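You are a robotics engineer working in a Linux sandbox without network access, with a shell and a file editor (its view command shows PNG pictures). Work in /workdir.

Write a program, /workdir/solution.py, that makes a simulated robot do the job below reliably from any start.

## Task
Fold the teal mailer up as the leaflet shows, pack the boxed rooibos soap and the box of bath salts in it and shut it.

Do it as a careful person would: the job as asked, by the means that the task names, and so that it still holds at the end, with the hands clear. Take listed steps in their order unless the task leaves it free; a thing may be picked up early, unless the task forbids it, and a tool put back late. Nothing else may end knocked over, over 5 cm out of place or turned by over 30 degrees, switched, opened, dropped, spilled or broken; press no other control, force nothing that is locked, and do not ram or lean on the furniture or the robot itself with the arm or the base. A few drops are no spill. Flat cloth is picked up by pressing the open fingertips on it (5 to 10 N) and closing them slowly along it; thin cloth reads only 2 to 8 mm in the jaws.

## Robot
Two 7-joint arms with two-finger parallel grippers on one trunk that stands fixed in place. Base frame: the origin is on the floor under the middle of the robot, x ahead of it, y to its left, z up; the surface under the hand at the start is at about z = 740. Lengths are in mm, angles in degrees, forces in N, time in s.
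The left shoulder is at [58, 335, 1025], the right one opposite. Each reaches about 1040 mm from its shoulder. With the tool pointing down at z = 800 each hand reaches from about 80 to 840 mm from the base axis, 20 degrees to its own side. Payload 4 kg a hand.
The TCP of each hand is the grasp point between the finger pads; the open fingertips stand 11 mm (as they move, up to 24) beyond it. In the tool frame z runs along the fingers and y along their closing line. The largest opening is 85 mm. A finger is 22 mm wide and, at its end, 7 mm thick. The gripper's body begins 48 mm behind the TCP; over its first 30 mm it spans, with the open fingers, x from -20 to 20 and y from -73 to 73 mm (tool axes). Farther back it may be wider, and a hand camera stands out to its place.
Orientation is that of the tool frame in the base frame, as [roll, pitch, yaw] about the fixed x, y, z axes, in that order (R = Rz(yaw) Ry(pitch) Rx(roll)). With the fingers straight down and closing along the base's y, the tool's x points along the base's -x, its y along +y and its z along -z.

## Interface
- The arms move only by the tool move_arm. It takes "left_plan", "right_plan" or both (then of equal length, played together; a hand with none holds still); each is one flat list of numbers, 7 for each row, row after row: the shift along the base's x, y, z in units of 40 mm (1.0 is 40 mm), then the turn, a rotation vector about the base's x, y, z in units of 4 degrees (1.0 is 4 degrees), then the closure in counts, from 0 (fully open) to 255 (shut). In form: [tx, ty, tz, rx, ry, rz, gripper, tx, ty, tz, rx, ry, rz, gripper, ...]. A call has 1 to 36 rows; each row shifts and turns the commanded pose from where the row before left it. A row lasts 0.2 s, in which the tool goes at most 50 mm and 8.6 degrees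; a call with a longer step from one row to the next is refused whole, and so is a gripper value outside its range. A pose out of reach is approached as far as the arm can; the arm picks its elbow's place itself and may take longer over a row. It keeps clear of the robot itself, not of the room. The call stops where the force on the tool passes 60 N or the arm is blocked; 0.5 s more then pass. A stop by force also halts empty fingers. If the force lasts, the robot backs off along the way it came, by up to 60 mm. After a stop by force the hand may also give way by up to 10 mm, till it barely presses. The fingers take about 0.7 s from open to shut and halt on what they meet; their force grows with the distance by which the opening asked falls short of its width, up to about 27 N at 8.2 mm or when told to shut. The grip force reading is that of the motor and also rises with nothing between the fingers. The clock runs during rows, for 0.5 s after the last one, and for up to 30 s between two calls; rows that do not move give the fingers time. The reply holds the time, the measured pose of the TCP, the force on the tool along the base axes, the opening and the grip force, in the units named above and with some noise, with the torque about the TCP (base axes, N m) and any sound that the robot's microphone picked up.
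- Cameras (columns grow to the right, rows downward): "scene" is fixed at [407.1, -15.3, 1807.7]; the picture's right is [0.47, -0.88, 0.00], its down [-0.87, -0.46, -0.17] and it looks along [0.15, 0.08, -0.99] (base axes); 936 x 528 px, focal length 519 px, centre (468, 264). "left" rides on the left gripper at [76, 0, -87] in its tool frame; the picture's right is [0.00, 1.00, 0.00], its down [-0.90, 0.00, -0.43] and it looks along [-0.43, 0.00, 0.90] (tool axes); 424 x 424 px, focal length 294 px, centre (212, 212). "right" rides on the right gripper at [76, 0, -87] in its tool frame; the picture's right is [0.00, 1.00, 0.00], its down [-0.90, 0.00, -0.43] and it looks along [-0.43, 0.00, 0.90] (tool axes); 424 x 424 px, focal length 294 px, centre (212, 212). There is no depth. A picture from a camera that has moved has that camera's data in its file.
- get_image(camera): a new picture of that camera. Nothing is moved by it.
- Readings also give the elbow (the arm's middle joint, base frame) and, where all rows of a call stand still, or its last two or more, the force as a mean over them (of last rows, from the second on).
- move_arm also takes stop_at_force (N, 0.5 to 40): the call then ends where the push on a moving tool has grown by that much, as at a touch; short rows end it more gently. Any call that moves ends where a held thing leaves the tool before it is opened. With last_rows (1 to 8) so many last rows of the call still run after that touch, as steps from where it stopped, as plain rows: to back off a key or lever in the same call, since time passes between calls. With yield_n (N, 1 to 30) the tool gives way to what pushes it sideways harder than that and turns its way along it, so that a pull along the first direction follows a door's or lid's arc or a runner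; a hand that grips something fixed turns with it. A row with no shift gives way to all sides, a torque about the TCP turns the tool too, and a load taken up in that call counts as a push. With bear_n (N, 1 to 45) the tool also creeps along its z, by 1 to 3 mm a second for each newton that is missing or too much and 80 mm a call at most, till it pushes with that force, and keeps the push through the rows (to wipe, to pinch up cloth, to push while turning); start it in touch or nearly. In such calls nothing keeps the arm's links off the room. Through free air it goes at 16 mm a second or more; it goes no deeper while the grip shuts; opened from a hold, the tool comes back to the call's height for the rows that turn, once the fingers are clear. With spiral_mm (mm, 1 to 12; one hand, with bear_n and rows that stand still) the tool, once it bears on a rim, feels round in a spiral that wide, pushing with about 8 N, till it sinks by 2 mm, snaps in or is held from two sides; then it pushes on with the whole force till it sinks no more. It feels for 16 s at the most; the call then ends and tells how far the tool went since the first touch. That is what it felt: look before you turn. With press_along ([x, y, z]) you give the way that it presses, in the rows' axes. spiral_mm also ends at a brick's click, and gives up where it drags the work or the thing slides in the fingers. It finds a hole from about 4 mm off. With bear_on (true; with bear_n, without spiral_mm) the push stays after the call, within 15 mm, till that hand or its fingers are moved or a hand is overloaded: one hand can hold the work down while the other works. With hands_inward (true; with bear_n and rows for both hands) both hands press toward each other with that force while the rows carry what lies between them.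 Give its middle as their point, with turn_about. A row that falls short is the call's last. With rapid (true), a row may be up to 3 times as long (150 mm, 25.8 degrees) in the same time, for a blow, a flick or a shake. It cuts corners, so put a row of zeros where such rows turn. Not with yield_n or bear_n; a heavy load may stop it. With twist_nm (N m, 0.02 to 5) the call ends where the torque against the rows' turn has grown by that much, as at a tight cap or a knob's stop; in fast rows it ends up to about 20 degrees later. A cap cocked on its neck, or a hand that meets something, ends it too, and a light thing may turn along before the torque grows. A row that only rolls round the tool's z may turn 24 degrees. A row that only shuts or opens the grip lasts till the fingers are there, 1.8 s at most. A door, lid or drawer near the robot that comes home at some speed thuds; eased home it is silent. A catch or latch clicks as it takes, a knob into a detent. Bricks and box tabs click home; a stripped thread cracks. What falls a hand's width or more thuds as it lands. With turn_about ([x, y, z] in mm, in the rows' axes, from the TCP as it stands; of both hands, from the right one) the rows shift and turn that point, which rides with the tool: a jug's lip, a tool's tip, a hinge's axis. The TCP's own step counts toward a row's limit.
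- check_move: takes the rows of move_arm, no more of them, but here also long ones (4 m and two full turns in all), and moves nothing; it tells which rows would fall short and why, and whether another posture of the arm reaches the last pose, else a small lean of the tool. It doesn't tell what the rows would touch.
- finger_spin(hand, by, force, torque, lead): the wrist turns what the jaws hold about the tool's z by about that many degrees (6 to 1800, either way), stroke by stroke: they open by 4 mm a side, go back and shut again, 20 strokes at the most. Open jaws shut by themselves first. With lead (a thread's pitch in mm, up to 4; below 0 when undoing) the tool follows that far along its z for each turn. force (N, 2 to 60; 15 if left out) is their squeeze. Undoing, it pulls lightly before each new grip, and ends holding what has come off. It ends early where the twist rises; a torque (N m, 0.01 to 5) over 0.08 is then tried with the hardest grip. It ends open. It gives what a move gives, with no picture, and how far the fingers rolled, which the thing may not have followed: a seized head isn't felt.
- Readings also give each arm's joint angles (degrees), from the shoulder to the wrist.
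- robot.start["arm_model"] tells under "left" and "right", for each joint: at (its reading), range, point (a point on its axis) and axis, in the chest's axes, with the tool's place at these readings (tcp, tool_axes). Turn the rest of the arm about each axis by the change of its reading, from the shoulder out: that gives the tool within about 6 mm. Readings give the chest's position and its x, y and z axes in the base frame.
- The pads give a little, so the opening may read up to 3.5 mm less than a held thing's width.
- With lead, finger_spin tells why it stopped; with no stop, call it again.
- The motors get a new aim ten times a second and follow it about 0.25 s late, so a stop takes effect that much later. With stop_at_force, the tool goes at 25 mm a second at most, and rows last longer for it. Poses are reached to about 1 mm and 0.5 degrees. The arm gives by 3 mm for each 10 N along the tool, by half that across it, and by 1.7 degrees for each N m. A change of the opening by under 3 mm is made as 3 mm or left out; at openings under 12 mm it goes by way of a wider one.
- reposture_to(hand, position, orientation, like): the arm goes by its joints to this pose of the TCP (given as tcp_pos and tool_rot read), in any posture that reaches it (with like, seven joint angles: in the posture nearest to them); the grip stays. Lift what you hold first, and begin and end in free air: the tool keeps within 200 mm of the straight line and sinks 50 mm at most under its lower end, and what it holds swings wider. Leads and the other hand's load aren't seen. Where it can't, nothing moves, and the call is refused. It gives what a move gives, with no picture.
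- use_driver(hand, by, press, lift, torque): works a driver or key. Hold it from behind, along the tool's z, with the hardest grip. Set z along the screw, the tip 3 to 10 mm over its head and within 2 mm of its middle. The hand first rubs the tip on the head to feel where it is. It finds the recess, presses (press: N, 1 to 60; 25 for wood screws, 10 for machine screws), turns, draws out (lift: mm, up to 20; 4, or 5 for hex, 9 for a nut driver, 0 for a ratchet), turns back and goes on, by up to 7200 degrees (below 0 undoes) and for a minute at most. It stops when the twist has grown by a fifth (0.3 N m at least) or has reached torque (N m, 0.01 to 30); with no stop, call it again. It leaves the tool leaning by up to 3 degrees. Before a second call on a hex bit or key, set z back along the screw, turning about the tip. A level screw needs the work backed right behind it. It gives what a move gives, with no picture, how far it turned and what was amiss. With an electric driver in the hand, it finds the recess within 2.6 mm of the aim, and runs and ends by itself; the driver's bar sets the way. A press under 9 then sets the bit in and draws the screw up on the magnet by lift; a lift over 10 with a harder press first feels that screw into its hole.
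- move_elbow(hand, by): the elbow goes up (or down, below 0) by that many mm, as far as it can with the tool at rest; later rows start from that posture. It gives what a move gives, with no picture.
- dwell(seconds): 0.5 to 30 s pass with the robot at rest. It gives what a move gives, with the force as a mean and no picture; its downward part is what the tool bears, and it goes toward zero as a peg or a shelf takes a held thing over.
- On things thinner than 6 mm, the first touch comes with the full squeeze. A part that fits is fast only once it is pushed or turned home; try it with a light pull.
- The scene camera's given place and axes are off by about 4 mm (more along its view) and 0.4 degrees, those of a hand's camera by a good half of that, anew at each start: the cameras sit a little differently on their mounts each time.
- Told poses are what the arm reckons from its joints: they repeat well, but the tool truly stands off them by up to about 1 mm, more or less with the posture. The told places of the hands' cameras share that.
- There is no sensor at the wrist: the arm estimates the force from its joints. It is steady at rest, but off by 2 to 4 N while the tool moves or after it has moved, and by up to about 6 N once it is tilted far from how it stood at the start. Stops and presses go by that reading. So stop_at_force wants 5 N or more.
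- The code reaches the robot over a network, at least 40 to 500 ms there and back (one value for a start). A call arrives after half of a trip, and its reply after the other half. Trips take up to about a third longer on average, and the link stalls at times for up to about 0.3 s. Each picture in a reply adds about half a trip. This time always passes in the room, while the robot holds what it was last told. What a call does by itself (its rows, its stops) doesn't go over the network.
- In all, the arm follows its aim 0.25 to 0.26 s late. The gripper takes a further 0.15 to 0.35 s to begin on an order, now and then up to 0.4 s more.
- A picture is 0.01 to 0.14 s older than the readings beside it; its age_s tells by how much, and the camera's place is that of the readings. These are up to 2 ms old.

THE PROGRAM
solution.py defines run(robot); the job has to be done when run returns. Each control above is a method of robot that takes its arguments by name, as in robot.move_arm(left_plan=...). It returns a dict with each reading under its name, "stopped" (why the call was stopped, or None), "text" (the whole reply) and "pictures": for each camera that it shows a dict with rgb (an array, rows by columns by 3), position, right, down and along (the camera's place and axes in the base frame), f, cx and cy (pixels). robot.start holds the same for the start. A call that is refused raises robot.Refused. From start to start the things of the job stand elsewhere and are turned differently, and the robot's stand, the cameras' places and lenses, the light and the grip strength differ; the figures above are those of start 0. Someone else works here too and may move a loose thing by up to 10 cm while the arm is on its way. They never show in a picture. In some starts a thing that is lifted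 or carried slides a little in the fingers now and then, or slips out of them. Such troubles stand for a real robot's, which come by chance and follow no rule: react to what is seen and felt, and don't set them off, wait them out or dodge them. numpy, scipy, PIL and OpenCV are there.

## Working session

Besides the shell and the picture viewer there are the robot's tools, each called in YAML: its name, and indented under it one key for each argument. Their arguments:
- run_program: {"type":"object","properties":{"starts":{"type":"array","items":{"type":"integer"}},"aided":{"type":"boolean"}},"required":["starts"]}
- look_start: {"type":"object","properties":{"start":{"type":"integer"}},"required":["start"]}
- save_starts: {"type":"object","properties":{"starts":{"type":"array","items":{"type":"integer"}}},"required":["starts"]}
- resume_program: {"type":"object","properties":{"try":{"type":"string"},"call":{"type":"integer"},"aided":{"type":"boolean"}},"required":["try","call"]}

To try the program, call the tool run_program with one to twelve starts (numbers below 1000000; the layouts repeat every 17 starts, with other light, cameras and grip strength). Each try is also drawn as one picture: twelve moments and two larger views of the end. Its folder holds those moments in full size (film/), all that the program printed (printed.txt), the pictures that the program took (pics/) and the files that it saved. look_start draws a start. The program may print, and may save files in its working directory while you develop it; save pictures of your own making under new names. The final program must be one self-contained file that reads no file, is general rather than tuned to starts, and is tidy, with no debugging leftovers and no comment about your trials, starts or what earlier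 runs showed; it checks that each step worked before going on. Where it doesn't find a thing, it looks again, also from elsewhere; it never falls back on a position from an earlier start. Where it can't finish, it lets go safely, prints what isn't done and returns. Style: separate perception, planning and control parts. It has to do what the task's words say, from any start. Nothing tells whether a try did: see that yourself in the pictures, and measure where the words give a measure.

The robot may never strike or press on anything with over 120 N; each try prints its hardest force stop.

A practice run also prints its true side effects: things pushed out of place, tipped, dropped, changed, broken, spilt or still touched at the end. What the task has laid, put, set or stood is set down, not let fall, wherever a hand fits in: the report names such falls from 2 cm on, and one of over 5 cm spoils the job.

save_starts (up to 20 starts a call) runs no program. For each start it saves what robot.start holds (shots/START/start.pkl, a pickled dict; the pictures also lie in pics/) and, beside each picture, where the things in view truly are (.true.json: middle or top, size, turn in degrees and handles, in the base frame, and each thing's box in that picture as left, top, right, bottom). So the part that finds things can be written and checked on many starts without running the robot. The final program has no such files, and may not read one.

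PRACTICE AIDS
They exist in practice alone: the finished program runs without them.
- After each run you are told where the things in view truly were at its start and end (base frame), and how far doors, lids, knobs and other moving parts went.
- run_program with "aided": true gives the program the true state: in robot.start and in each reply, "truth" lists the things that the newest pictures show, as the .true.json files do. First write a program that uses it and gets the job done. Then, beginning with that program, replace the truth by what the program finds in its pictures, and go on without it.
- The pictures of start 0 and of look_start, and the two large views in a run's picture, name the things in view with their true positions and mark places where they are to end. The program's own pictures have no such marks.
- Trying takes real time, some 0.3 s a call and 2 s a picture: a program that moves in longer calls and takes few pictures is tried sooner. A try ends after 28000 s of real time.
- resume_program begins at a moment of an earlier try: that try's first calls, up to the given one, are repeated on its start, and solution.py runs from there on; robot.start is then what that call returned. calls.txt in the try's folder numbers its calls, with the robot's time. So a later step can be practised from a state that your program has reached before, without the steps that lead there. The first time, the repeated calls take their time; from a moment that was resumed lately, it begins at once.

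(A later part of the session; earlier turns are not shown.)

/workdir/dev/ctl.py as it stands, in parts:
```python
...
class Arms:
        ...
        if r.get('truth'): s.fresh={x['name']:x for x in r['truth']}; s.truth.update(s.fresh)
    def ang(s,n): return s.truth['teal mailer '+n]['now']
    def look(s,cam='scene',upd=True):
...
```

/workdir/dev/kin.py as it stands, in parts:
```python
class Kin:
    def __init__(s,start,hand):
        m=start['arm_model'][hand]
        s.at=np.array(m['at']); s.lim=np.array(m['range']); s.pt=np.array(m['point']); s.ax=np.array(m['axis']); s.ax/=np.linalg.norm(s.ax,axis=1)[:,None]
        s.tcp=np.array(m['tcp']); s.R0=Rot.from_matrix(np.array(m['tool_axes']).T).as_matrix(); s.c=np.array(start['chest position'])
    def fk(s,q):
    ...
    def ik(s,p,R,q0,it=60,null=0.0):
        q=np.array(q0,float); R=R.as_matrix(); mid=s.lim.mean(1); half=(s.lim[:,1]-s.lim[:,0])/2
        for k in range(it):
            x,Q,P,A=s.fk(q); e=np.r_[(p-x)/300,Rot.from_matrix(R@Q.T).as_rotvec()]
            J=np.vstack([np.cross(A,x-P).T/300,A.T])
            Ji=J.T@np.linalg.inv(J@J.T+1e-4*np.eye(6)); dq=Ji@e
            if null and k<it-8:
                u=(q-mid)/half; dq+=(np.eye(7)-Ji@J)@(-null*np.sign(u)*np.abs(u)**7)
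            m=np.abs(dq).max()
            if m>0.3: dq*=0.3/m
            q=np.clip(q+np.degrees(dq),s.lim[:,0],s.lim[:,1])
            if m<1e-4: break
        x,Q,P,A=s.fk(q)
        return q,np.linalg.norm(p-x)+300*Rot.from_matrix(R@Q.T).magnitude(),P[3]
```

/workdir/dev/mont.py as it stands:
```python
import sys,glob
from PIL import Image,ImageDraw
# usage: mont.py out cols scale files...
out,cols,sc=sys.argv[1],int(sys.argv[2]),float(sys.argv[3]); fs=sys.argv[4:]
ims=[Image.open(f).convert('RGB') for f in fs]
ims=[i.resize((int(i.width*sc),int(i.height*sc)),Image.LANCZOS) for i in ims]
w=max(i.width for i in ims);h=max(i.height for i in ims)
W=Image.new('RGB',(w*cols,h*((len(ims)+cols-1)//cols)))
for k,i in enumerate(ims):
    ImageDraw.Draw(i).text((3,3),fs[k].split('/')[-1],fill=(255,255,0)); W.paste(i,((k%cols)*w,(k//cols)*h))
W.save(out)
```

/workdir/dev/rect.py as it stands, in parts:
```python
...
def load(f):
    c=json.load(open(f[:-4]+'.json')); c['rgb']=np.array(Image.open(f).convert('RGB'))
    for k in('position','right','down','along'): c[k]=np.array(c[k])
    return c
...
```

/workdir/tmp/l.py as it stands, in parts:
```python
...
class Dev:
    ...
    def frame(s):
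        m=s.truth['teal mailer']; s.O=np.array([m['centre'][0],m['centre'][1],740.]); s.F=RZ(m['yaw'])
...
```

View /workdir/tmp/a.png

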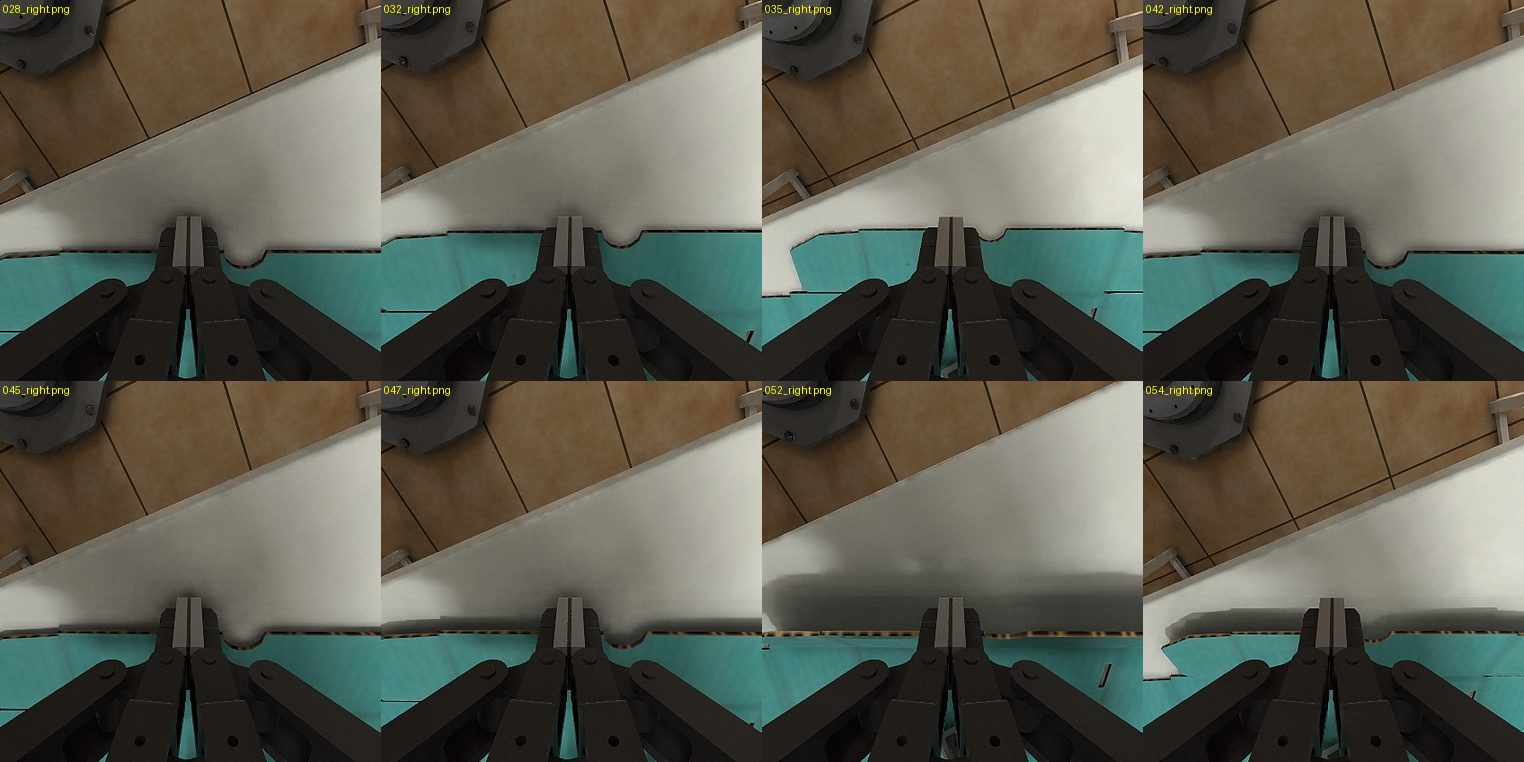

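```bash
cd /workdir; mkdir -p src; cat > src/a_geo.py <<'E'
import numpy as np
from scipy.spatial.transform import Rotation as Rot

HANDS = ('left', 'right')
SIDE = {'left': -1, 'right': 1}
OTHER = {'left': 'right', 'right': 'left'}
TABLE = 740.0
UP = np.array([0.0, 0.0, 1.0])


def sin(a):
    return np.sin(np.radians(a))


def cos(a):
    return np.cos(np.radians(a))


def turn(axis, a):
    return Rot.from_euler(axis, a, degrees=True)


def vec(*x):
    return np.array(x, float)


def tool(side=0.0, fore=0.0, yaw=0.0):
    """Tool attitude in the mailer's axes. The fingers point down and the camera faces the front;
    the hand is rolled by yaw, then leans by side toward +x and by fore toward the front."""
    down = Rot.from_euler('xyz', [180, 0, 180], degrees=True)
    return turn('x', fore) * turn('y', side) * turn('z', yaw + 90) * down


def tip_reach(opening):
    """How far the fingertips stand beyond the TCP."""
    return np.sqrt(57.5 ** 2 - (opening / 2 - 5.7) ** 2) - 33.0


def tip_extent(attitude, direction):
    """How far the end of the shut fingers reaches from its middle along a direction."""
    d = attitude.inv().apply(direction)
    return 11 * abs(d[0]) + 7 * abs(d[1])


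class Frame:
    """Axes on the table top; the mailer's have x to its right and y toward its lid."""

    def __init__(self, x, y, yaw):
        self.origin = vec(x, y, TABLE)
        self.yaw = yaw
        self.rot = turn('z', yaw)

    def world(self, p):
        return self.origin + self.rot.apply(np.array(p, float))

    def local(self, p):
        return self.rot.inv().apply(np.array(p, float) - self.origin)

    def pose(self, tip, attitude, opening=0.0):
        """The TCP pose that puts the middle of the fingertips at tip."""
        rot = self.rot * attitude
        return self.world(tip) - rot.apply([0, 0, tip_reach(opening)]), rot, opening

    def touch(self, point, attitude, direction, height=None):
        """The pose in which the shut fingers, going along direction, just touch at point."""
        tip = np.array(point, float) - np.array(direction, float) * tip_extent(attitude, direction)
        if height is not None:
            tip[2] = height + tip_extent(attitude, -UP)
        return self.pose(tip, attitude)


SQUARE = Frame(0, 0, -90)
E
cat > src/c_ctl.py <<'E'


class Trouble(Exception):
    """A step did not work."""


def wait(seconds):
    return 'wait', seconds


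class Arms:
    """Plays paths of TCP poses on both arms and keeps track of what they were told."""

    JOINT_GIVE = np.array([0.72, 0.72, 1.0, 1.0, 2.7, 2.7, 2.7]) * 1e-6

    def __init__(self, robot):
        self.robot = robot
        self.state = robot.start
        self.model = robot.start['arm_model']
        self.aim = {h: (*self.measured(h), min(self.state[h + '_opening'], 85.0)) for h in HANDS}

    def measured(self, hand):
        rot = Rot.from_euler('xyz', self.state[hand + '_tool_rot'], degrees=True)
        return np.array(self.state[hand + '_tcp_pos']), rot

    def opening(self, hand):
        return self.state[hand + '_opening']

    def tip(self, hand):
        p, rot = self.measured(hand)
        return p + rot.apply([0, 0, tip_reach(self.opening(hand))])

    def force(self, hand):
        return np.array(self.state[hand + '_contact_force'])

    def give(self, hand):
        """The fingertip's compliance (mm/N, base axes) in the present posture."""
        m = self.model[hand]
        rot, shift, points, axes = Rot.identity(), np.zeros(3), [], []
        for q, at, point, axis in zip(self.state[hand + '_joint angles'], m['at'], m['point'], m['axis']):
            point, axis = np.array(point), np.array(axis) / np.linalg.norm(axis)
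            points.append(rot.apply(point) + shift)
            axes.append(rot.apply(axis))
            step = Rot.from_rotvec(axis * np.radians(q - at))
            shift, rot = shift + rot.apply(point - step.apply(point)), rot * step
        along = self.measured(hand)[1].apply(UP)
        lever = np.cross(axes, rot.apply(m['tcp']) + shift + 24 * along - np.array(points))
        return (lever.T * self.JOINT_GIVE) @ lever + 0.12 * np.eye(3) + 0.24 * np.outer(along, along)

    def pushing(self, hand, pose, push):
        """The aim that makes the fingertip stand at pose while it pushes with a force (base axes)."""
        return (pose[0] + self.give(hand) @ push, *pose[1:])

    def shifted(self, hand, by, opening=None):
        p, rot, now = self.aim[hand]
        return p + by, rot, now if opening is None else opening

    def _rows(self, hand, path):
        last, speed, rows = self.aim[hand], 220.0, []
        for item in path:
            if np.isscalar(item):
                speed = item
            elif isinstance(item[0], str):
                rows += [last] * int(round(item[1] / 0.2))
            else:
                step, spin = item[0] - last[0], (item[1] * last[1].inv()).as_rotvec()
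                angle = np.degrees(np.linalg.norm(spin))
                roll = np.linalg.norm(step) < 1e-6 and np.linalg.norm(np.cross(spin, last[1].apply(UP))) < 1e-6
                n = max(1, int(np.ceil(max(np.linalg.norm(step) / (speed * 0.2), angle / (23 if roll else 8.4)) - 1e-3)))
                rows += [(last[0] + step * k / n, Rot.from_rotvec(spin * k / n) * last[1], item[2]) for k in range(1, n + 1)]
                last = item
        return rows

    def move(self, left=None, right=None, **options):
        """Play a path on either hand or both. A path lists poses, waits and speeds (mm/s).
        Returns False where the move was cut short."""
        rows = {h: self._rows(h, path) for h, path in zip(HANDS, (left, right)) if path}
        count = max(map(len, rows.values()))
        for first in range(0, count, 36):
            plans = {}
            for hand, poses in rows.items():
                flat = []
                for k in range(first, min(first + 36, count)):
                    p, rot, opening = pose = poses[min(k, len(poses) - 1)]
                    flat += [*(p - self.aim[hand][0]) / 40, *np.degrees((rot * self.aim[hand][1].inv()).as_rotvec()) / 4,
                             round(np.clip(255 - 3 * opening, 0, 255))]
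                    self.aim[hand] = pose
                plans[hand + '_plan'] = [float(x) for x in flat]
            self.state = self.robot.move_arm(**plans, **options)
            if self.state['stopped'] or 'out of reach' in self.state['text']:
                for hand in rows:
                    self.aim[hand] = (*self.measured(hand), self.aim[hand][2])
                return False
        return True
E
cat > dev/dbg.py <<'E'

# ---- development aids
import json,sys
np.set_printoptions(precision=1,suppress=True,linewidth=200)
class Spy:
    def __init__(s,robot):
        s.robot=robot; s.Refused=robot.Refused; s.start=dict(robot.start); s.n=0; s.fresh={}; s.truth={}; s.note(robot.start); s.pics=[]
        if 'left_tcp_pos' not in s.start: s.start.update(robot.dwell(seconds=0.5)); s.n+=1
        if 'arm_model' not in s.start: s.start['arm_model']=ARM_MODEL
    def note(s,r):
        if r.get('truth'): s.fresh={x['name']:x for x in r['truth']}; s.truth.update(s.fresh)
    def move_arm(s,**k):
        s.n+=1; r=s.robot.move_arm(**k)
        extra=[l[:200] for l in r['text'].split('\n') if not l.startswith(('left_','right_','chest','time_s','left joints','right joints'))]
        if extra: print('  TXT',extra)
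        return r
    def dwell(s,**k): s.n+=1; return s.robot.dwell(**k)
    def get_image(s,camera):
        s.n+=1; r=s.robot.get_image(camera=camera); s.note(r)
        if r.get('truth'):
            with open('truth.jsonl','a') as f: f.write(json.dumps(dict(n=s.n,cam=camera,truth=r['truth']))+'\n')
        return r
    def __getattr__(s,k): return getattr(s.robot,k)
    def fit(s):
        M={'front wall':(0,-59),'back wall':(0,59),'left outer wall':(-98.2,0),'right outer wall':(98.2,0)}
        a=[];b=[];T=s.fresh
        for n,p in M.items():
            if 'teal mailer '+n in T: a.append(p); b.append(T['teal mailer '+n]['pivot'][:2])
        if 'teal mailer' in T: a.append((0,0)); b.append(T['teal mailer']['centre'][:2])
        for n,t in T.items():
            if 'now' in t and t['centre'][2]<742.5:
                k=n[12:]; sg=-1 if 'left' in k else 1; k=k.replace('left ','').replace('right ','')
                c={'front ear':(121.2,-89.2),'back ear':(121.2,89.2),'outer wall':(130,0),'wall top':(164.8,0),'inner wall':(199.1,0),'lid wing':(110.3,180.1),'lid':(0,179.5),'tuck flap':(0,264.9),'front wall':(0,-90.4),'back wall':(0,90.6)}[k]
                a.append((sg*c[0],c[1])); b.append(t['centre'][:2])
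        if len(a)<2: return None
        a=np.array(a)@[1,1j]; b=np.array(b)@[1,1j]; r=np.sum((b-b.mean())*np.conj(a-a.mean())); r/=abs(r); o=b.mean()-r*a.mean()
        return Frame(o.real,o.imag,np.degrees(np.angle(r)))
    def angles(s):
        sh=lambda n:''.join(w[0] for w in n.split()[2:]) if n.split()[2]!='lid' else 'lid'
        return ' '.join(f"{sh(n)}={t['now']:.0f}" for n,t in sorted(s.fresh.items()) if 'now' in t and abs(t['now'])>1.5)
def say(J,tag,hands=HANDS,q=False):
    A=J.arms; F=J.frame
    for h in hands:
        p,R=A.measured(h); i=F.rot.inv()
        print(f"{tag} #{A.robot.n} t={A.state['time_s']} {h[0]}",F.local(A.tip(h)),'e',i.apply(p-A.aim[h][0]),'F',i.apply(A.force(h)),'w',A.opening(h),np.round(A.state[h+'_joint angles']).astype(int) if q else '')
def peek(J,cam='scene',upd=False):
    S=J.arms.robot; S.get_image(camera=cam); F=S.fit(); old=J.frame
    print('  see',cam,f"{old.local(F.origin)[:2]} {F.yaw-old.yaw:.1f}" if F else None,S.angles())
    if upd and F: J.frame=F
E
python3 - <<'E'
import pickle,json,numpy as np
st=pickle.load(open('/workdir/shots/0/start.pkl','rb'))
open('/workdir/dev/model.py','w').write('ARM_MODEL='+repr(json.loads(json.dumps(st['arm_model'],default=lambda x:np.array(x).tolist())))+'\n')
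print(st.keys())
import glob
for k in range(17):
    T={}
    for c in('scene','left','right'):
        t=json.load(open(f'/workdir/shots/{k}/pics/000_{c}.true.json')); t=t if isinstance(t,list) else t.get('things',t)
        T.update({x['name']:x for x in t})
    s=pickle.load(open(f'/workdir/shots/{k}/start.pkl','rb'))
    g=lambda n:(np.round(T[n]['centre']).astype(int).tolist(),round(T[n]['yaw'])) if n in T else None
    print(k,g('teal mailer'),g('toiletries board'),g('mailer leaflet'),np.round(s['chest position']),np.round(s['chest axes'][0],3))
print(T['mailer leaflet'])
E
```

```text
dict_keys(['stopped', 'text', 'time_s', 'left_tcp_pos', 'left_tool_rot', 'left_contact_force', 'left_ft_torque', 'left_opening', 'left_finger_force', 'left_joint angles', 'left_elbow', 'right_tcp_pos', 'right_tool_rot', 'right_contact_force', 'right_ft_torque', 'right_opening', 'right_finger_force', 'right_joint angles', 'right_elbow', 'chest position', 'chest axes', 'pictures', 'arm_model'])
0 ([577, 259, 741], -113) ([612, -149, 744], -58) None [   0.    0. 1025.] [ 1. -0.  0.]
1 ([508, 151, 741], -143) ([580, -239, 744], 112) None [   0.   -0. 1025.] [ 1. -0.  0.]
2 ([593, 250, 741], -78) ([576, -95, 744], -121) None [  -0.   -0. 1024.] [ 1. -0.  0.]
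3 ([437, 169, 741], -82) ([494, -233, 744], -135) None [  -0.   -0. 1025.] [ 1. -0.  0.]
4 ([530, 194, 741], -100) ([487, -146, 744], 35) None [  -0.   -0. 1025.] [ 1. -0.  0.]
5 ([560, 291, 741], -70) ([554, -111, 744], -107) None [  -0.   -0. 1025.] [1. 0. 0.]
6 ([470, 162, 741], -113) ([425, -241, 744], -96) None [  -0.    0. 1025.] [ 1. -0.  0.]
7 ([527, 126, 741], -60) ([532, -280, 744], 67) None [  -0.    0. 1025.] [1. 0. 0.]
8 ([611, 171, 741], -33) ([610, -338, 744], 48) None [  -0.    0. 1025.] [ 1. -0.  0.]
9 ([478, 96, 741], -107) ([419, -240, 744], -129) None [   0.   -0. 1025.] [1. 0. 0.]
10 ([509, 133, 741], -64) ([527, -303, 744], 93) None [  -0.    0. 1025.] [ 1. -0.  0.]
11 ([554, 217, 741], -129) ([499, -161, 744], -168) None [   0.   -0. 1025.] [ 1. -0.  0.]
12 ([477, 66, 741], -59) ([585, -296, 744], -45) None [   0.    0. 1025.] [ 1. -0.  0.]
13 ([504, 238, 741], -123) ([486, -165, 744], 2) None [   0.    0. 1025.] [ 1. -0.  0.]
14 ([593, 162, 741], -116) ([530, -234, 744], -84) None [  -0.    0. 1025.] [ 1. -0.  0.]
15 ([412, 223, 741], -84) ([475, -195, 744], -21) None [   0.    0. 1025.] [ 1. -0.  0.]
16 ([587, 207, 741], -117) ([667, -163, 744], 61) None [  -0.    0. 1025.] [ 1. -0.  0.]Traceback (most recent call last):
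  File "<stdin>", line 14, in <module>
KeyError: 'mailer leaflet'
```

```bash
cd /workdir; python3 dev/mont.py tmp/a.png 4 0.42 shots/{0,1,2,3,4,5,6,7,8,9,10,11,12,13,14,15}/pics/000_scene.png
```

```text
(no output)
```

View /workdir/tmp/a.png

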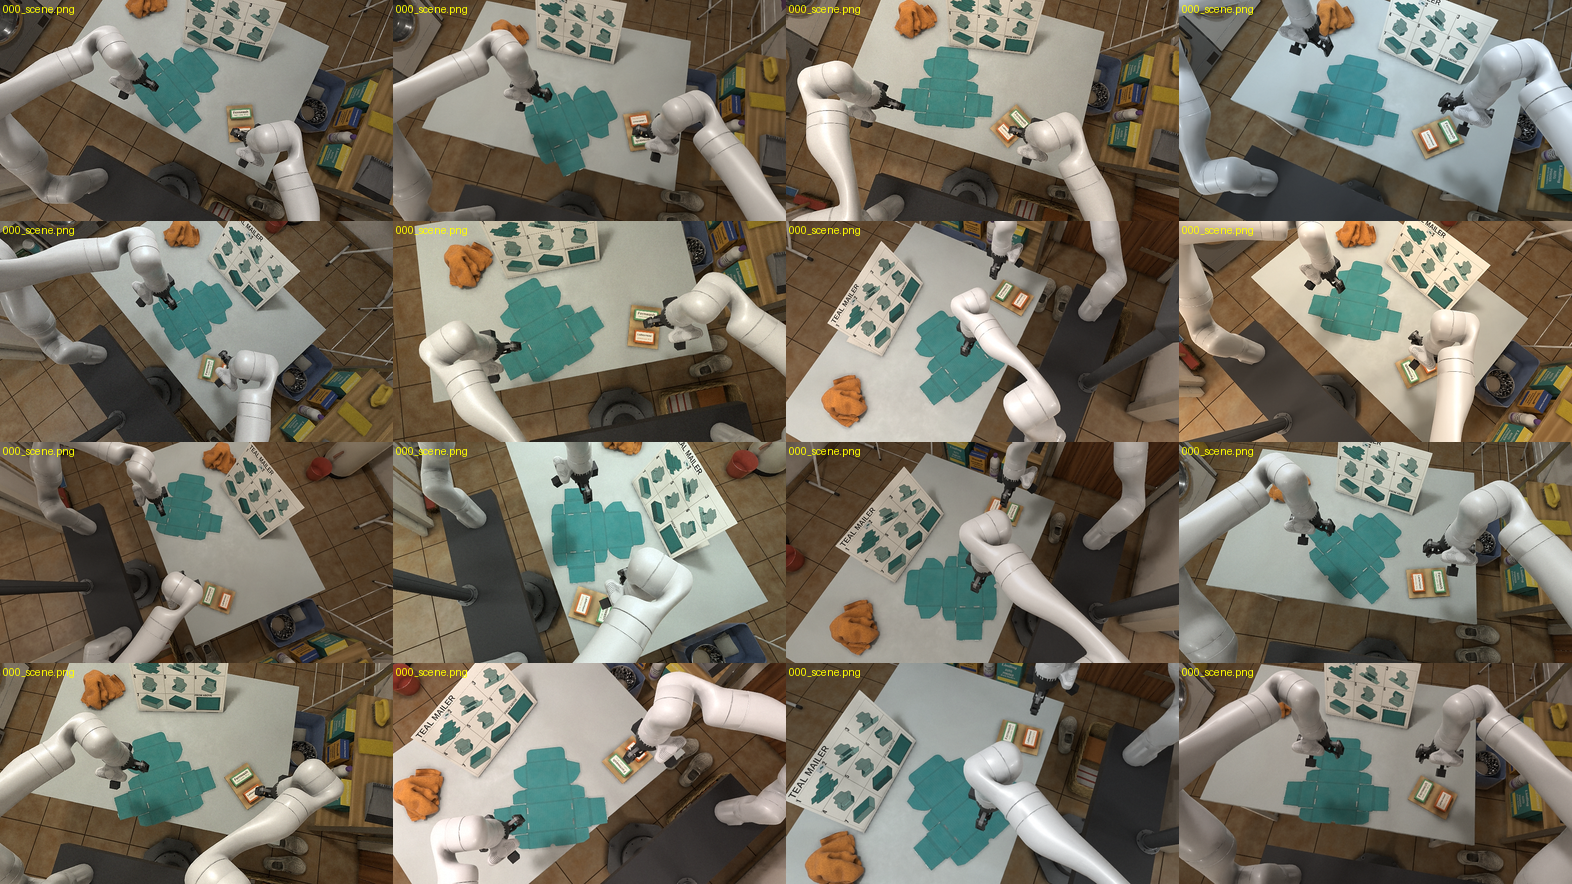

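```bash
cd /workdir; cat > src/d_steps.py <<'E'


class Job:
    def __init__(self, robot):
        self.arms = Arms(robot)
        self.frame = SQUARE

    def move(self, paths, **options):
        return self.arms.move(**paths, **options)

    def push(self, hand, pose, force):
        return self.arms.pushing(hand, pose, self.frame.rot.apply(force))

    def rise(self, hand, by, opening=None):
        return self.arms.shifted(hand, by * UP, opening)

    def square(self, goal):
        """Slide the flat blank to goal, held lightly between the ends of its front ears."""
        start, attitude = self.frame, tool(yaw=90)

        def beside(frame, hand, gap, height):
            s = SIDE[hand]
            return frame.touch((s * (149.5 + gap), -86, 0), attitude, (-s, 0, 0), height)

        self.move({h: [beside(start, h, 10, 130), beside(start, h, 10, 15), 40, beside(start, h, 10, -2)] for h in HANDS})
        say(self, 'down', q=True)
        level = {h: self.arms.tip(h)[2] - TABLE + 0.8 for h in HANDS}

        def squeeze(frame, hand):
            return self.arms.pushing(hand, beside(frame, hand, 0, level[hand]), frame.rot.apply([-4.5 * SIDE[hand], 0, 0]))

        self.move({h: [beside(start, h, 10, level[h]), 25, squeeze(start, h)] for h in HANDS})
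        say(self, 'squeeze')
        way = [Frame(*(start.origin + (goal.origin - start.origin) * k)[:2], start.yaw + (goal.yaw - start.yaw) * k)
               for k in np.linspace(0, 1, 7)[1:]]
        self.move({h: [80] + [squeeze(f, h) for f in way] for h in HANDS})
        self.frame = goal
        say(self, 'dragged', q=True)
        self.move({h: [beside(goal, h, 10, 2), beside(goal, h, 10, 70)] for h in HANDS})

    def above(self, spot, attitude, height):
        return self.frame.touch((*spot, 0), attitude, np.zeros(3), height)

    def press(self, hand, spot, attitude, force=25):
        """The path that goes down on the floor of the mailer and holds it to the table."""
        pose = self.above(spot, attitude, 3)
        return [40, pose, 60, self.push(hand, pose, -force * UP)]

    def unpress(self, hand, spot, attitude, height):
        return [60, self.above(spot, attitude, 4), 220, self.above(spot, attitude, height)]

    def front_wall(self, over=142):
        F, x, spot, holder = self.frame, -30, (-6, 14), tool(side=30)

        def on_wall(a, force):
            attitude = tool(side=-20 * np.clip((a - 30) / 60, 0, 1))
            out, normal = vec(0, -cos(a), sin(a)), vec(0, sin(a), cos(a))
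            r = 62.5 if a < 90 else 48
            point = vec(x, -59, 1.5) + r * out - 1.5 * normal
            height = min(46, point[2] - 1.5 - max(0, a - 35) * 0.25) if a < 90 else point[2]
            return self.push('left', F.touch(point, attitude, (0, 1, 0), height), -force * out + min(3.5, a / 10) * normal)

        self.move(dict(right=[self.above((spot[0] + 50, spot[1]), holder, 90), self.above(spot, holder, 8)],
                       left=[self.above((x - 30, -145), tool(), 70), self.above((x, -140), tool(), 15), 60, self.above((x, -140), tool(), -1.5)]))
        say(self, 'pre', q=True)
        self.move(dict(right=self.press('right', spot, holder), left=[wait(0.8), 30, on_wall(0, 10)]))
        say(self, 'push')
        self.move(dict(left=[35] + [on_wall(a, 10) for a in range(6, 31, 6)] + [70]
                       + [on_wall(a, max(0, (60 - a) / 3)) for a in range(40, 131, 10)] + [30, on_wall(over, 0)]))
        say(self, 'over', q=True); peek(self)
        self.move(dict(left=[wait(3.4), 100, on_wall(125, 0), self.above((x, -75), tool(side=-20), 80)],
                       right=[wait(4.2)] + self.unpress('right', spot, holder, 20)))
        say(self, 'off'); peek(self, upd=True)

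    def back_wall(self, over=140):
        F, x, spot, holder = self.frame, -25, (-5, -18), tool(side=22, fore=18)
        worker = tool(fore=10)

        def on_tuck(wall, lid, tuck, force):
            point, a = vec(x, 59, 1.5), 0
            for length, bend in ((63, wall), (114.6, lid), (56.4, tuck)):
                a += bend
                out = vec(0, cos(a), sin(a))
                point += length * out
            lap = np.clip(3 + (a - 30) * 0.25, 3, 18)
            if a > 90:
                point -= lap * out
            height = max(point[2] - (lap if a <= 90 else 0), level)
            return self.push('left', F.touch(point, worker, (0, -1, 0), height), (0, -force, 0))

        self.move(dict(right=[self.above(spot, holder, 8)],
                       left=[self.above((-120, -40), tool(side=-10), 110), self.above((-110, 200), worker, 60), self.above((x, 312), worker, 15),
                             50, self.above((x, 312), worker, -2)]))
        say(self, 'pre', q=True)
        level = self.arms.tip('left')[2] - TABLE - tip_extent(worker, -UP) + 0.6
        print('level', level)
        self.move(dict(right=self.press('right', spot, holder), left=[self.above((x, 312), worker, level), wait(0.6), 25, on_tuck(0, 0, 0, 6)]))
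        say(self, 'push')
        self.move(dict(left=[30, on_tuck(0, 0.5, 5, 6), on_tuck(1, 2, 12, 5), 60, on_tuck(4, 6, 22, 4), on_tuck(10, 12, 28, 3)]))
        say(self, 'curl'); peek(self)
        self.move(dict(left=[120, on_tuck(20, 22, 32, 2), on_tuck(35, 32, 32, 2)]))
        say(self, 'curl'); peek(self)
        self.move(dict(left=[120, on_tuck(50, 42, 32, 2), on_tuck(62, 48, 30, 2)]))
        say(self, 'curl', q=True); peek(self)
        sweeper = tool(side=-20)
        self.move(dict(left=[wait(1), self.arms.shifted('left', F.rot.apply([0, 60, 30])), self.above((-45, 240), sweeper, 215)]))
        say(self, 'free', q=True); peek(self)

        def on_wall(a):
            out, normal = vec(0, cos(a), sin(a)), vec(0, -sin(a), cos(a))
            point = vec(-40, 59, 1.5) + 47 * out - 1.5 * normal
            return self.push('left', F.touch(point, sweeper, (0, -1, 0), point[2]), 5 * normal)

        self.move(dict(left=[self.above((-40, 240), sweeper, 40), 120, on_wall(90)]))
        say(self, '90', q=True); peek(self)
        self.move(dict(left=[60] + [on_wall(a) for a in range(100, 131, 10)] + [30, on_wall(over)]))
        say(self, 'over', q=True); peek(self)
        self.move(dict(left=[wait(3.4), 100, on_wall(120), on_wall(95), self.above((-40, 150), sweeper, 50), 220, self.above((-190, 170), sweeper, 80)],
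                       right=[wait(5.2)] + self.unpress('right', spot, holder, 20)))
        say(self, 'off'); peek(self, upd=True)
E
cat > dev/fake.py <<'E'
"""usage: fake.py start cx cy [yaw] : runs solution.py on a kinematic stand-in and reports reach and joint margins"""
import sys,pickle,json,numpy as np
from scipy.spatial.transform import Rotation as Rot
exec(open('/workdir/dev/kin.py').read())
class Fake:
    class Refused(Exception): pass
    def __init__(s,k):
        s.start=pickle.load(open(f'/workdir/shots/{k}/start.pkl','rb')); s.K={h:Kin(s.start,h) for h in('left','right')}
        s.q={h:np.array(s.start[h+'_joint angles']) for h in s.K}; s.t=0; s.w={h:85 for h in s.K}
        s.P={h:(np.array(s.start[h+'_tcp_pos']),Rot.from_euler('xyz',s.start[h+'_tool_rot'],degrees=True)) for h in s.K}
    def state(s):
        r=dict(stopped=None,text='',time_s=round(s.t,1))
        for h in s.K:
            r.update({h+'_tcp_pos':s.P[h][0],h+'_tool_rot':s.P[h][1].as_euler('xyz',degrees=True),h+'_opening':s.w[h],h+'_contact_force':np.zeros(3),h+'_joint angles':s.q[h],h+'_finger_force':0})
        return r
    def move_arm(s,**k):
        import traceback
        n=0
        for h in s.K:
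            if h+'_plan' not in k: continue
            rows=np.array(k[h+'_plan']).reshape(-1,7); n=len(rows); worst=0; marg=np.full(7,999.)
            for r in rows:
                assert np.linalg.norm(r[:3])*40<=50.01 and np.linalg.norm(r[3:6])*4<=24
                s.P[h]=(s.P[h][0]+r[:3]*40,Rot.from_rotvec(np.radians(r[3:6]*4))*s.P[h][1]); s.w[h]=(255-r[6])/3
                if np.abs(r[:6]).max()>0:
                    s.q[h],e,_=s.K[h].ik(*s.P[h],s.q[h],it=20,null=0.05); worst=max(worst,e)
                marg=np.minimum(marg,np.minimum(s.q[h]-s.K[h].lim[:,0],s.K[h].lim[:,1]-s.q[h]))
            if worst>1 or marg.min()<12:
                fr=[f for f in traceback.extract_stack() if f.name not in('move','move_arm')][-1]
                print(f'  !! {fr.name}:{fr.lineno} {h} short {worst:.0f} margin J{marg.argmin()+1}={marg.min():.0f}',np.round(s.q[h]).astype(int))
        s.t+=n*0.2+0.8
        return s.state()
    def dwell(s,seconds): s.t+=seconds; return s.state()
    def get_image(s,camera): return dict(pictures={camera:None})
if __name__=='__main__':
    g={}; exec(open('/workdir/solution.py').read(),g); R=Fake(int(sys.argv[1])); a=list(map(float,sys.argv[2:]))
    g['say']=lambda *a,**k:None; g['peek']=lambda *a,**k:None; g['FAKE']=a
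    g['run'](R); print('time',R.t)
E
cat > mk.sh <<'E'
#!/bin/bash
cd /workdir; cat src/a_geo.py src/c_ctl.py src/d_steps.py dev/model.py dev/dbg.py "$@" > solution.py; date
E
cat > dev/e7.py <<'E'
FAKE=None
def run(robot):
    S=Spy(robot); J=Job(S); J.frame=Frame(*FAKE[2:5]) if FAKE else S.fit()
    J.move({h:[J.rise(h,0,0)] for h in HANDS})
    J.square(Frame(*(FAKE[:2] if FAKE else (505,230)),-90)); peek(J,upd=True)
    J.front_wall()
    J.back_wall()
E
./mk.sh dev/e7.py; python3 dev/fake.py 0 505 230 577 259 -113;  python3 dev/fake.py 1 400 180 508 151 -143;  python3 dev/fake.py 8 510 270 611 171 -33
```

```text
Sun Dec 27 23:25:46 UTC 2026
  TXT ['']
  !! square:191 right short 0 margin J7=11 [ 24  76 -72  71  70  78 157]
  TXT ['']
  TXT ['']
  !! square:202 right short 0 margin J7=3 [ 14  80 -82  85  79  83 172]
  TXT ['']
  !! square:205 right short 0 margin J7=2 [ 13  75 -89  84  75  90 173]
  TXT ['']
  !! front_wall:229 right short 0 margin J7=6 [ 14  85 -81  68  76  54 102]
  TXT ['']
  TXT ['']
  TXT ['']
  TXT ['']
  TXT ['']
level -1.4000000000000505
  TXT ['']
  TXT ['']
  TXT ['']
  TXT ['']
  !! back_wall:272 left short 0 margin J7=4 [-10  71 -82  12  57 105 171]
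  TXT ['']
  !! back_wall:280 left short 0 margin J7=9 [-42  80 -88  89  65  74 135]
  TXT ['']
  TXT ['']
  !! back_wall:284 left short 0 margin J7=9 [-40  82 -92  52  65  92 166]
  TXT ['']
time 55.000000000000014
  TXT ['']
  TXT ['']
  TXT ['']
  !! square:202 left short 0 margin J4=3 [-11  32 -12 142  43   9  48]
  TXT ['']
  !! square:205 left short 0 margin J4=3 [-36  22 -39 137  29  29  63]
  TXT ['']
  !! front_wall:229 left short 0 margin J4=0 [  3  38 -38 145  81  23  65]
  TXT ['']
  !! front_wall:232 left short 0 margin J4=0 [  0  39 -40 143  77  24  71]
  TXT ['']
  !! front_wall:234 left short 0 margin J4=2 [-43  53 -67 131  61  32 114]
  TXT ['']
  !! front_wall:237 left short 0 margin J4=10 [-50  48 -80 135  53  37 114]
  TXT ['']
  TXT ['']
level -1.4000000000000505
  TXT ['']
  TXT ['']
  TXT ['']
  TXT ['']
  TXT ['']
  TXT ['']
  TXT ['']
  TXT ['']
time 56.600000000000016
  TXT ['']
  !! square:191 right short 975 margin J4=0 [  37   65 -144    2  121   94  175]
  TXT ['']
  !! square:198 right short 1123 margin J4=0 [  24   55 -166    2  130   95  175]
  TXT ['']
  !! square:202 right short 1062 margin J4=0 [ 20  86 -91  77  86  91 174]
  TXT ['']
  !! square:205 right short 0 margin J7=0 [ 18  79 -91  76  79  94 175]
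  TXT ['']
  !! front_wall:229 right short 0 margin J7=5 [ 20  86 -83  58  76  56 105]
  TXT ['']
  TXT ['']
  TXT ['']
  TXT ['']
  TXT ['']
level -1.4000000000000505
  TXT ['']
  TXT ['']
  TXT ['']
  TXT ['']
  !! back_wall:272 left short 115 margin J4=0 [ -1  72 -84   2  67 113 175]
  TXT ['']
  !! back_wall:280 left short 0 margin J7=3 [-45  82 -91  86  67  78 140]
  TXT ['']
  TXT ['']
  !! back_wall:284 left short 0 margin J7=3 [-40  82 -93  45  67  95 172]
  TXT ['']
time 59.000000000000014
```

```bash
cd /workdir; python3 - <<'E'
s=open('src/d_steps.py').read()
s=s.replace("start, attitude = self.frame, tool(yaw=90)","start = self.frame")
s=s.replace("return frame.touch((s * (149.5 + gap), -86, 0), attitude, (-s, 0, 0), height)","return frame.touch((s * (149.5 + gap), -86, 0), tool(yaw=-90 * s), (-s, 0, 0), height)")
open('src/d_steps.py','w').write(s)
s=open('dev/kin.py').read()
s=s.replace("dq+=(np.eye(7)-Ji@J)@(-null*np.sign(u)*np.abs(u)**7)","dq+=(np.eye(7)-Ji@J)@(-null*np.sign(u)*np.abs(u)**7-null*np.radians(q-np.array([-20,35,-48,85,25,70,0]))*[.3,1,1,0,.3,0,0])")
open('dev/kin.py','w').write(s)
s=open('dev/dbg.py').read()
s=s.replace("if not l.startswith","if l and not l.startswith")
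open('dev/dbg.py','w').write(s)
E
./mk.sh dev/e7.py; python3 dev/fake.py 0 505 230 577 259 -113;  python3 dev/fake.py 1 400 180 508 151 -143;  python3 dev/fake.py 8 510 270 611 171 -33
```

```text
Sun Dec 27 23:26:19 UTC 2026
level -1.4000000000000505
  !! back_wall:272 left short 0 margin J7=1 [ -9  68 -52  12  28 103 174]
  !! back_wall:280 left short 0 margin J7=3 [-35  58 -55  89  32  52 158]
  !! back_wall:284 left short 4 margin J7=0 [-38  70 -62  52  37  80 175]
time 56.20000000000002
  !! square:202 left short 0 margin J4=4 [-20  34 -24 141  63  15  27]
  !! square:205 left short 0 margin J4=4 [-44  25 -50 137  38  32  53]
  !! front_wall:229 left short 0 margin J4=0 [  4  37 -36 145  80  21  66]
  !! front_wall:232 left short 0 margin J4=0 [ -2  39 -42 143  78  26  70]
  !! front_wall:234 left short 0 margin J4=3 [-36  44 -52 131  40  21 136]
  !! front_wall:237 left short 0 margin J4=10 [-46  36 -65 135  31  26 139]
level -1.4000000000000505
  !! back_wall:284 left short 0 margin J7=7 [-47  59 -60  84  32  62 168]
time 58.000000000000014
  !! square:191 right short 430 margin J4=0 [ 24  83 -40  12  39  88 115]
  !! square:198 right short 0 margin J4=10 [ 23  81 -40  19  39  85 112]
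  !! back_wall:257 left short 0 margin J7=11 [ -6  77 -43  31  45  70 164]
level -1.4000000000000505
  !! back_wall:263 left short 0 margin J7=11 [ -8  75 -43  38  46  67 161]
  !! back_wall:272 left short 137 margin J4=0 [ -4  74 -52   2  35 116 175]
  !! back_wall:280 left short 7 margin J7=0 [-39  60 -57  87  33  55 162]
  !! back_wall:284 left short 14 margin J7=0 [-39  75 -71  46  46  87 175]
time 59.40000000000001
```

run_program:
  starts: [0]
  aided: true

```text
start 0: the program ran to its end; ended at 58 s after 28 calls; force stops 0; side effects: none; picture: runs/014_start0/film.png
truly, at the start (base frame, mm): teal mailer middle [577.0, 259.0, 741.0], turned -113.0 degrees; boxed rooibos soap middle [573.0, -173.0, 757.0], turned -58.0 degrees; teal mailer inside top [581.0, 257.0, 743.0], turned -113.0 degrees; box of bath salts middle [652.0, -125.0, 757.0], turned -58.0 degrees; teal mailer front wall middle [494.0, 295.0, 741.0], turned to 0.0 degrees (shut 90.0, open 0.0); toiletries board middle [612.0, -149.0, 744.0], turned -58.0 degrees; teal mailer left front ear middle [544.0, 405.0, 741.0], turned to -0.0 degrees (shut 90.0, open 0.0); teal mailer right front ear middle [447.0, 183.0, 741.0], turned to -0.0 degrees (shut 90.0, open 0.0); teal mailer left outer wall middle [629.0, 378.0, 741.0], turned to -0.0 degrees (shut 90.0, open 0.0); teal mailer right outer wall middle [525.0, 139.0, 741.0], turned to -0.0 degrees (shut 90.0, open 0.0); teal mailer back wall middle [660.0, 222.0, 741.0], turned to -0.0 degrees (shut 90.0, open 0.0); teal mailer left wall top middle [643.0, 410.0, 741.0], turned to 0.0 degrees (shut 90.0, open 0.0); teal mailer right wall top middle [512.0, 107.0, 741.0], turned to 0.0 degrees (shut 90.0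, open 0.0); teal mailer left back ear middle [707.0, 334.0, 741.0], turned to 0.0 degrees (shut 90.0, open 0.0); teal mailer right back ear middle [611.0, 112.0, 741.0], turned to 0.0 degrees (shut 90.0, open 0.0); teal mailer left inner wall middle [657.0, 441.0, 741.0], turned to 0.0 degrees (shut 90.0, open 0.0)
truly, at the end (base frame, mm): teal mailer middle [561.0, 232.0, 741.0], turned -105.0 degrees; boxed rooibos soap middle [573.0, -173.0, 757.0], turned -58.0 degrees; teal mailer inside top [565.0, 231.0, 743.0], turned -105.0 degrees; box of bath salts middle [652.0, -125.0, 757.0], turned -58.0 degrees; teal mailer front wall middle [474.0, 254.0, 742.0], turned to 0.0 degrees (shut 90.0, open 0.0); teal mailer left lid wing middle [763.0, 293.0, 742.0], turned to 0.0 degrees (shut 90.0, open 0.0); teal mailer left back ear middle [678.0, 327.0, 742.0], turned to 0.0 degrees (shut 90.0, open 0.0); teal mailer back wall middle [649.0, 209.0, 742.0], turned to 0.0 degrees (shut 90.0, open 0.0); teal mailer lid middle [735.0, 187.0, 742.0], turned to -0.0 degrees (shut 90.0, open 0.0); teal mailer right outer wall middle [528.0, 106.0, 742.0], turned to 0.2 degrees (shut 90.0, open 0.0); teal mailer right front ear middle [444.0, 137.0, 742.0], turned to 0.5 degrees (shut 90.0, open 0.0); teal mailer left outer wall middle [593.0, 358.0, 742.0], turned to 0.3 degrees (shut 90.0, open 0.0); teal mailer left front ear middle [505.0, 371.0, 742.0], turned to 0.2 degrees (shut 90.0, open 0.0); teal mailer tuck flap middle [817.0, 165.0, 742.0], turned to -0.0 degrees (shut 90.0, open 0.0); teal mailer right wall top middle [520.0, 72.0, 742.0], turned to -0.0 degrees (shut 90.0, open 0.0); teal mailer right back ear middle [617.0, 92.0, 742.0], turned to 0.0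 degrees (shut 90.0, open 0.0)
truly, parts that move: teal mailer front wall turns from 90 (shut) to 0 (open) degrees: 0 at the start, 0 to 0 on the way, 0 at the end; teal mailer left front ear turns from 90 (shut) to 0 (open) degrees: -0 at the start, -0 to 1 on the way, 0.2 at the end; teal mailer right front ear turns from 90 (shut) to 0 (open) degrees: -0 at the start, -0 to 0.5 on the way, 0.5 at the end; teal mailer left outer wall turns from 90 (shut) to 0 (open) degrees: -0 at the start, -0 to 0.4 on the way, 0.3 at the end; teal mailer right outer wall turns from 90 (shut) to 0 (open) degrees: -0 at the start, -0 to 0.2 on the way, 0.2 at the end; teal mailer back wall turns from 90 (shut) to 0 (open) degrees: -0 at the start, -0 to -0 on the way, 0 at the end; teal mailer left wall top turns from 90 (shut) to 0 (open) degrees: 0 at the start, 0 to 0 on the way, -0 at the end; teal mailer right wall top turns from 90 (shut) to 0 (open) degrees: 0 at the start, 0 to 0 on the way, -0 at the end
eft hand out of reach, approached as far as the arm can: row 1 (row 1: joint 7 at its end (1 is at the shoulder); short by 25.0 mm and 1.0 degrees)']
push #14 t=34.5 l [-56.9 267.4  36. ] e [0. 0. 0.] F [ 0.3 -1.5  0.9] w 0.0 
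push #14 t=34.5 r [ -4.5 -18.8   8.5] e [0. 0. 0.] F [-0.8 -1.7  1.9] w 0.0 
  TXT ['left hand out of reach, approached as far as the arm can: row 2 (row 2: joint 7 at its end (1 is at the shoulder); short by 7.0 mm and 0.0 degrees)']
curl #15 t=35.7 l [-52.5 270.2  36.1] e [0. 0. 0.] F [ 0.2 -1.4  0. ] w 0.0 
curl #15 t=35.7 r [ -4.5 -18.6   8.9] e [0.1 0.1 0.4] F [-0.8 -1.7  1.9] w 0.0 
  see scene [0. 0.] -0.0 
curl #17 t=38.3 l [-26.1 158.9 182.2] e [-0.9 -0.6 -0.5] F [ 0.5 -0.8 -0.1] w 0.0 
curl #17 t=38.3 r [ -4.6 -18.7   8.9] e [-0.   0.1  0.4] F [-0.7 -1.5  1.9] w 0.0 
  see scene [0. 0.] -0.0 
curl #19 t=40.6 l [-25.5  30.  190.8] e [-0.4 -0.1 -0.5] F [0.6 0.4 0.5] w 0.0 [ -29   71 -106   86   80   99  133]
curl #19 t=40.6 r [ -4.6 -18.7   8.8] e [-0.   0.1  0.3] F [-0.9 -1.5  1.9] w 0.0 [ 43  60 -20  72  50  30  80]
  see scene [0. 0.] -0.0 
  TXT ['left hand out of reach, approached as far as the arm can: row 10 (row 10: joint 7 at its end (1 is at the shoulder); short by 26.0 mm and 4.0 degrees)']
free #21 t=44.1 l [-37.1 178.1 218. ] e [0. 0. 0.] F [ 0.2 -0.6  0.1] w 0.0 [  -4   71 -101   18   83  106  176]
free #21 t=44.1 r [ -4.4 -18.6   8.7] e [0.2 0.1 0.2] F [-1.2 -0.5  2.1] w 0.0 [ 43  60 -20  72  50  30  80]
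  see scene [0. 0.] -0.0 
  TXT ['left hand out of reach, approached as far as the arm can: row 1 (row 1: joint 7 at its end (1 is at the shoulder); short by 10.0 mm and 1.0 degrees)']
90 #23 t=45.9 l [-36.9 185.3 190.7] e [0. 0. 0.] F [ 0.3 -0.7  0.1] w 0.0 [  -3   76 -116   18   97  107  176]
90 #23 t=45.9 r [ -4.6 -18.7   8.8] e [-0.   0.1  0.3] F [-1.3 -0.5  2.1] w 0.0 [ 43  60 -20  72  50  30  80]
  see scene [0. 0.] -0.0 
over #25 t=50.9 l [-40.   33.7  32.5] e [0.5 0.3 0.3] F [ 0.8 -0.9  0.8] w 0.0 [ -32   97 -112   76   85   99  149]
over #25 t=50.9 r [ -4.6 -18.7   8.8] e [-0.   0.1  0.3] F [-1.  -0.5  2. ] w 0.0 [ 43  60 -20  72  50  30  80]
  see scene [-0.  0.] 0.0 
  TXT ['left hand out of reach, approached as far as the arm can: row 27 (row 27: joint 7 at its end (1 is at the shoulder); short by 38.0 mm and 0.0 degrees)']
off #27 t=57.5 l [-77.4 154.6  60.5] e [0. 0. 0.] F [ 0.1 -3.6 -1.3] w 0.0 
off #27 t=57.5 r [ -5.2 -18.3  10.2] e [0. 0. 0.] F [-0.2 -0.1  0.1] w 0.0 
  see scene [0. 0.] -0.0
```

```bash
cd /workdir; head -20 runs/014_start0/printed.txt | cut -c1-200
```

```text
down #2 t=6.3 l [-170.3  -86.3   -0.3] e [ 0.2 -0.3  1.7] F [-1.  -2.2  4.9] w 0.0 [-29  51 -26  90  29  46 104]
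down #2 t=6.3 r [170.8 -86.1  -0.5] e [ 0.4 -0.2  1.5] F [ 2.  -0.9  3.5] w 0.0 [ 46  56 -11  72  12  53   7]
squeeze #3 t=7.7 l [-161.2  -86.     1. ] e [-3.9 -0.2  1. ] F [-7.3 -1.1  1.5] w 0.0 
squeeze #3 t=7.7 r [160.7 -85.7   1. ] e [ 3.4  0.4 -0.4] F [ 6.1 -1.8 -0.4] w 0.0 
dragged #4 t=10.8 l [-156.4  -85.8    0.2] e [ 0.7  0.  -0.2] F [0.  0.2 0.4] w 0.0 [-21  37 -17 122  26  24  74]
dragged #4 t=10.8 r [156.9 -86.2   2.4] e [0.  0.1 1.2] F [ 1.  -0.8 -1.2] w 0.0 [ 38  51 -17  86  18  46  28]
  see scene [-2.8 53.8] -14.1 
pre #7 t=16.3 l [ -29.9 -139.8   -0.5] e [0.1 0.2 1. ] F [ 1.5 -3.3  5.5] w 0.0 [-24  45 -42 120  54  36 138]
pre #7 t=16.3 r [-5.5 14.6 12.2] e [0.4 0.4 0.7] F [-1.6 -1.4 -0.2] w 0.0 [ 22  69 -44  64  38  34 104]
push #8 t=18.4 l [ -29.1 -131.    -0.3] e [ 0.  -5.4 -0.2] F [ -1.1 -12.8   3.3] w 0.0 
push #8 t=18.4 r [-4.7 15.4  3.5] e [-5.1  4.8 19.3] F [-1.4  0.5 19.2] w 0.0 
over #9 t=22.4 l [-29.5 -31.9  33.8] e [0.4 0.1 0.2] F [ 0.2 -2.9  0.2] w 0.0 [-38  64 -63  92  41  58 163]
over #9 t=22.4 r [-4.6 15.4  3.5] e [-5.   4.9 19.3] F [-0.8  0.4 19.1] w 0.0 [ 22  69 -43  66  39  30 104]
  see scene [0.3 2.4] -0.4 
off #11 t=28.4 l [-29.7 -74.6  82.3] e [ 0.4  0.4 -0.1] F [ 0.4 -2.2  1. ] w 0.0 
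off #11 t=28.4 r [-6.  14.7 24. ] e [-0.   0.7  0.5] F [-0.8 -1.7 -1.2] w 0.0 
  see scene [0.4 2.3] -0.4 
  TXT ['left hand out of reach, approached as far as the arm can: row 12 (row 12: joint 7 at its end (1 is at the shoulder); short by 26.0 mm and 0.0 degrees)']
pre #13 t=33.6 l [-59.6 264.8  35.9] e [0. 0. 0.] F [-0.6 -1.1  1.2] w 0.0 [  0  86 -97  19  96  86 175]
pre #13 t=33.6 r [ -4.9 -17.   14.6] e [0. 0. 0.] F [ 0.1 -1.3  1.5] w 0.0 [ 42  60 -20  72  49  30  81]
```

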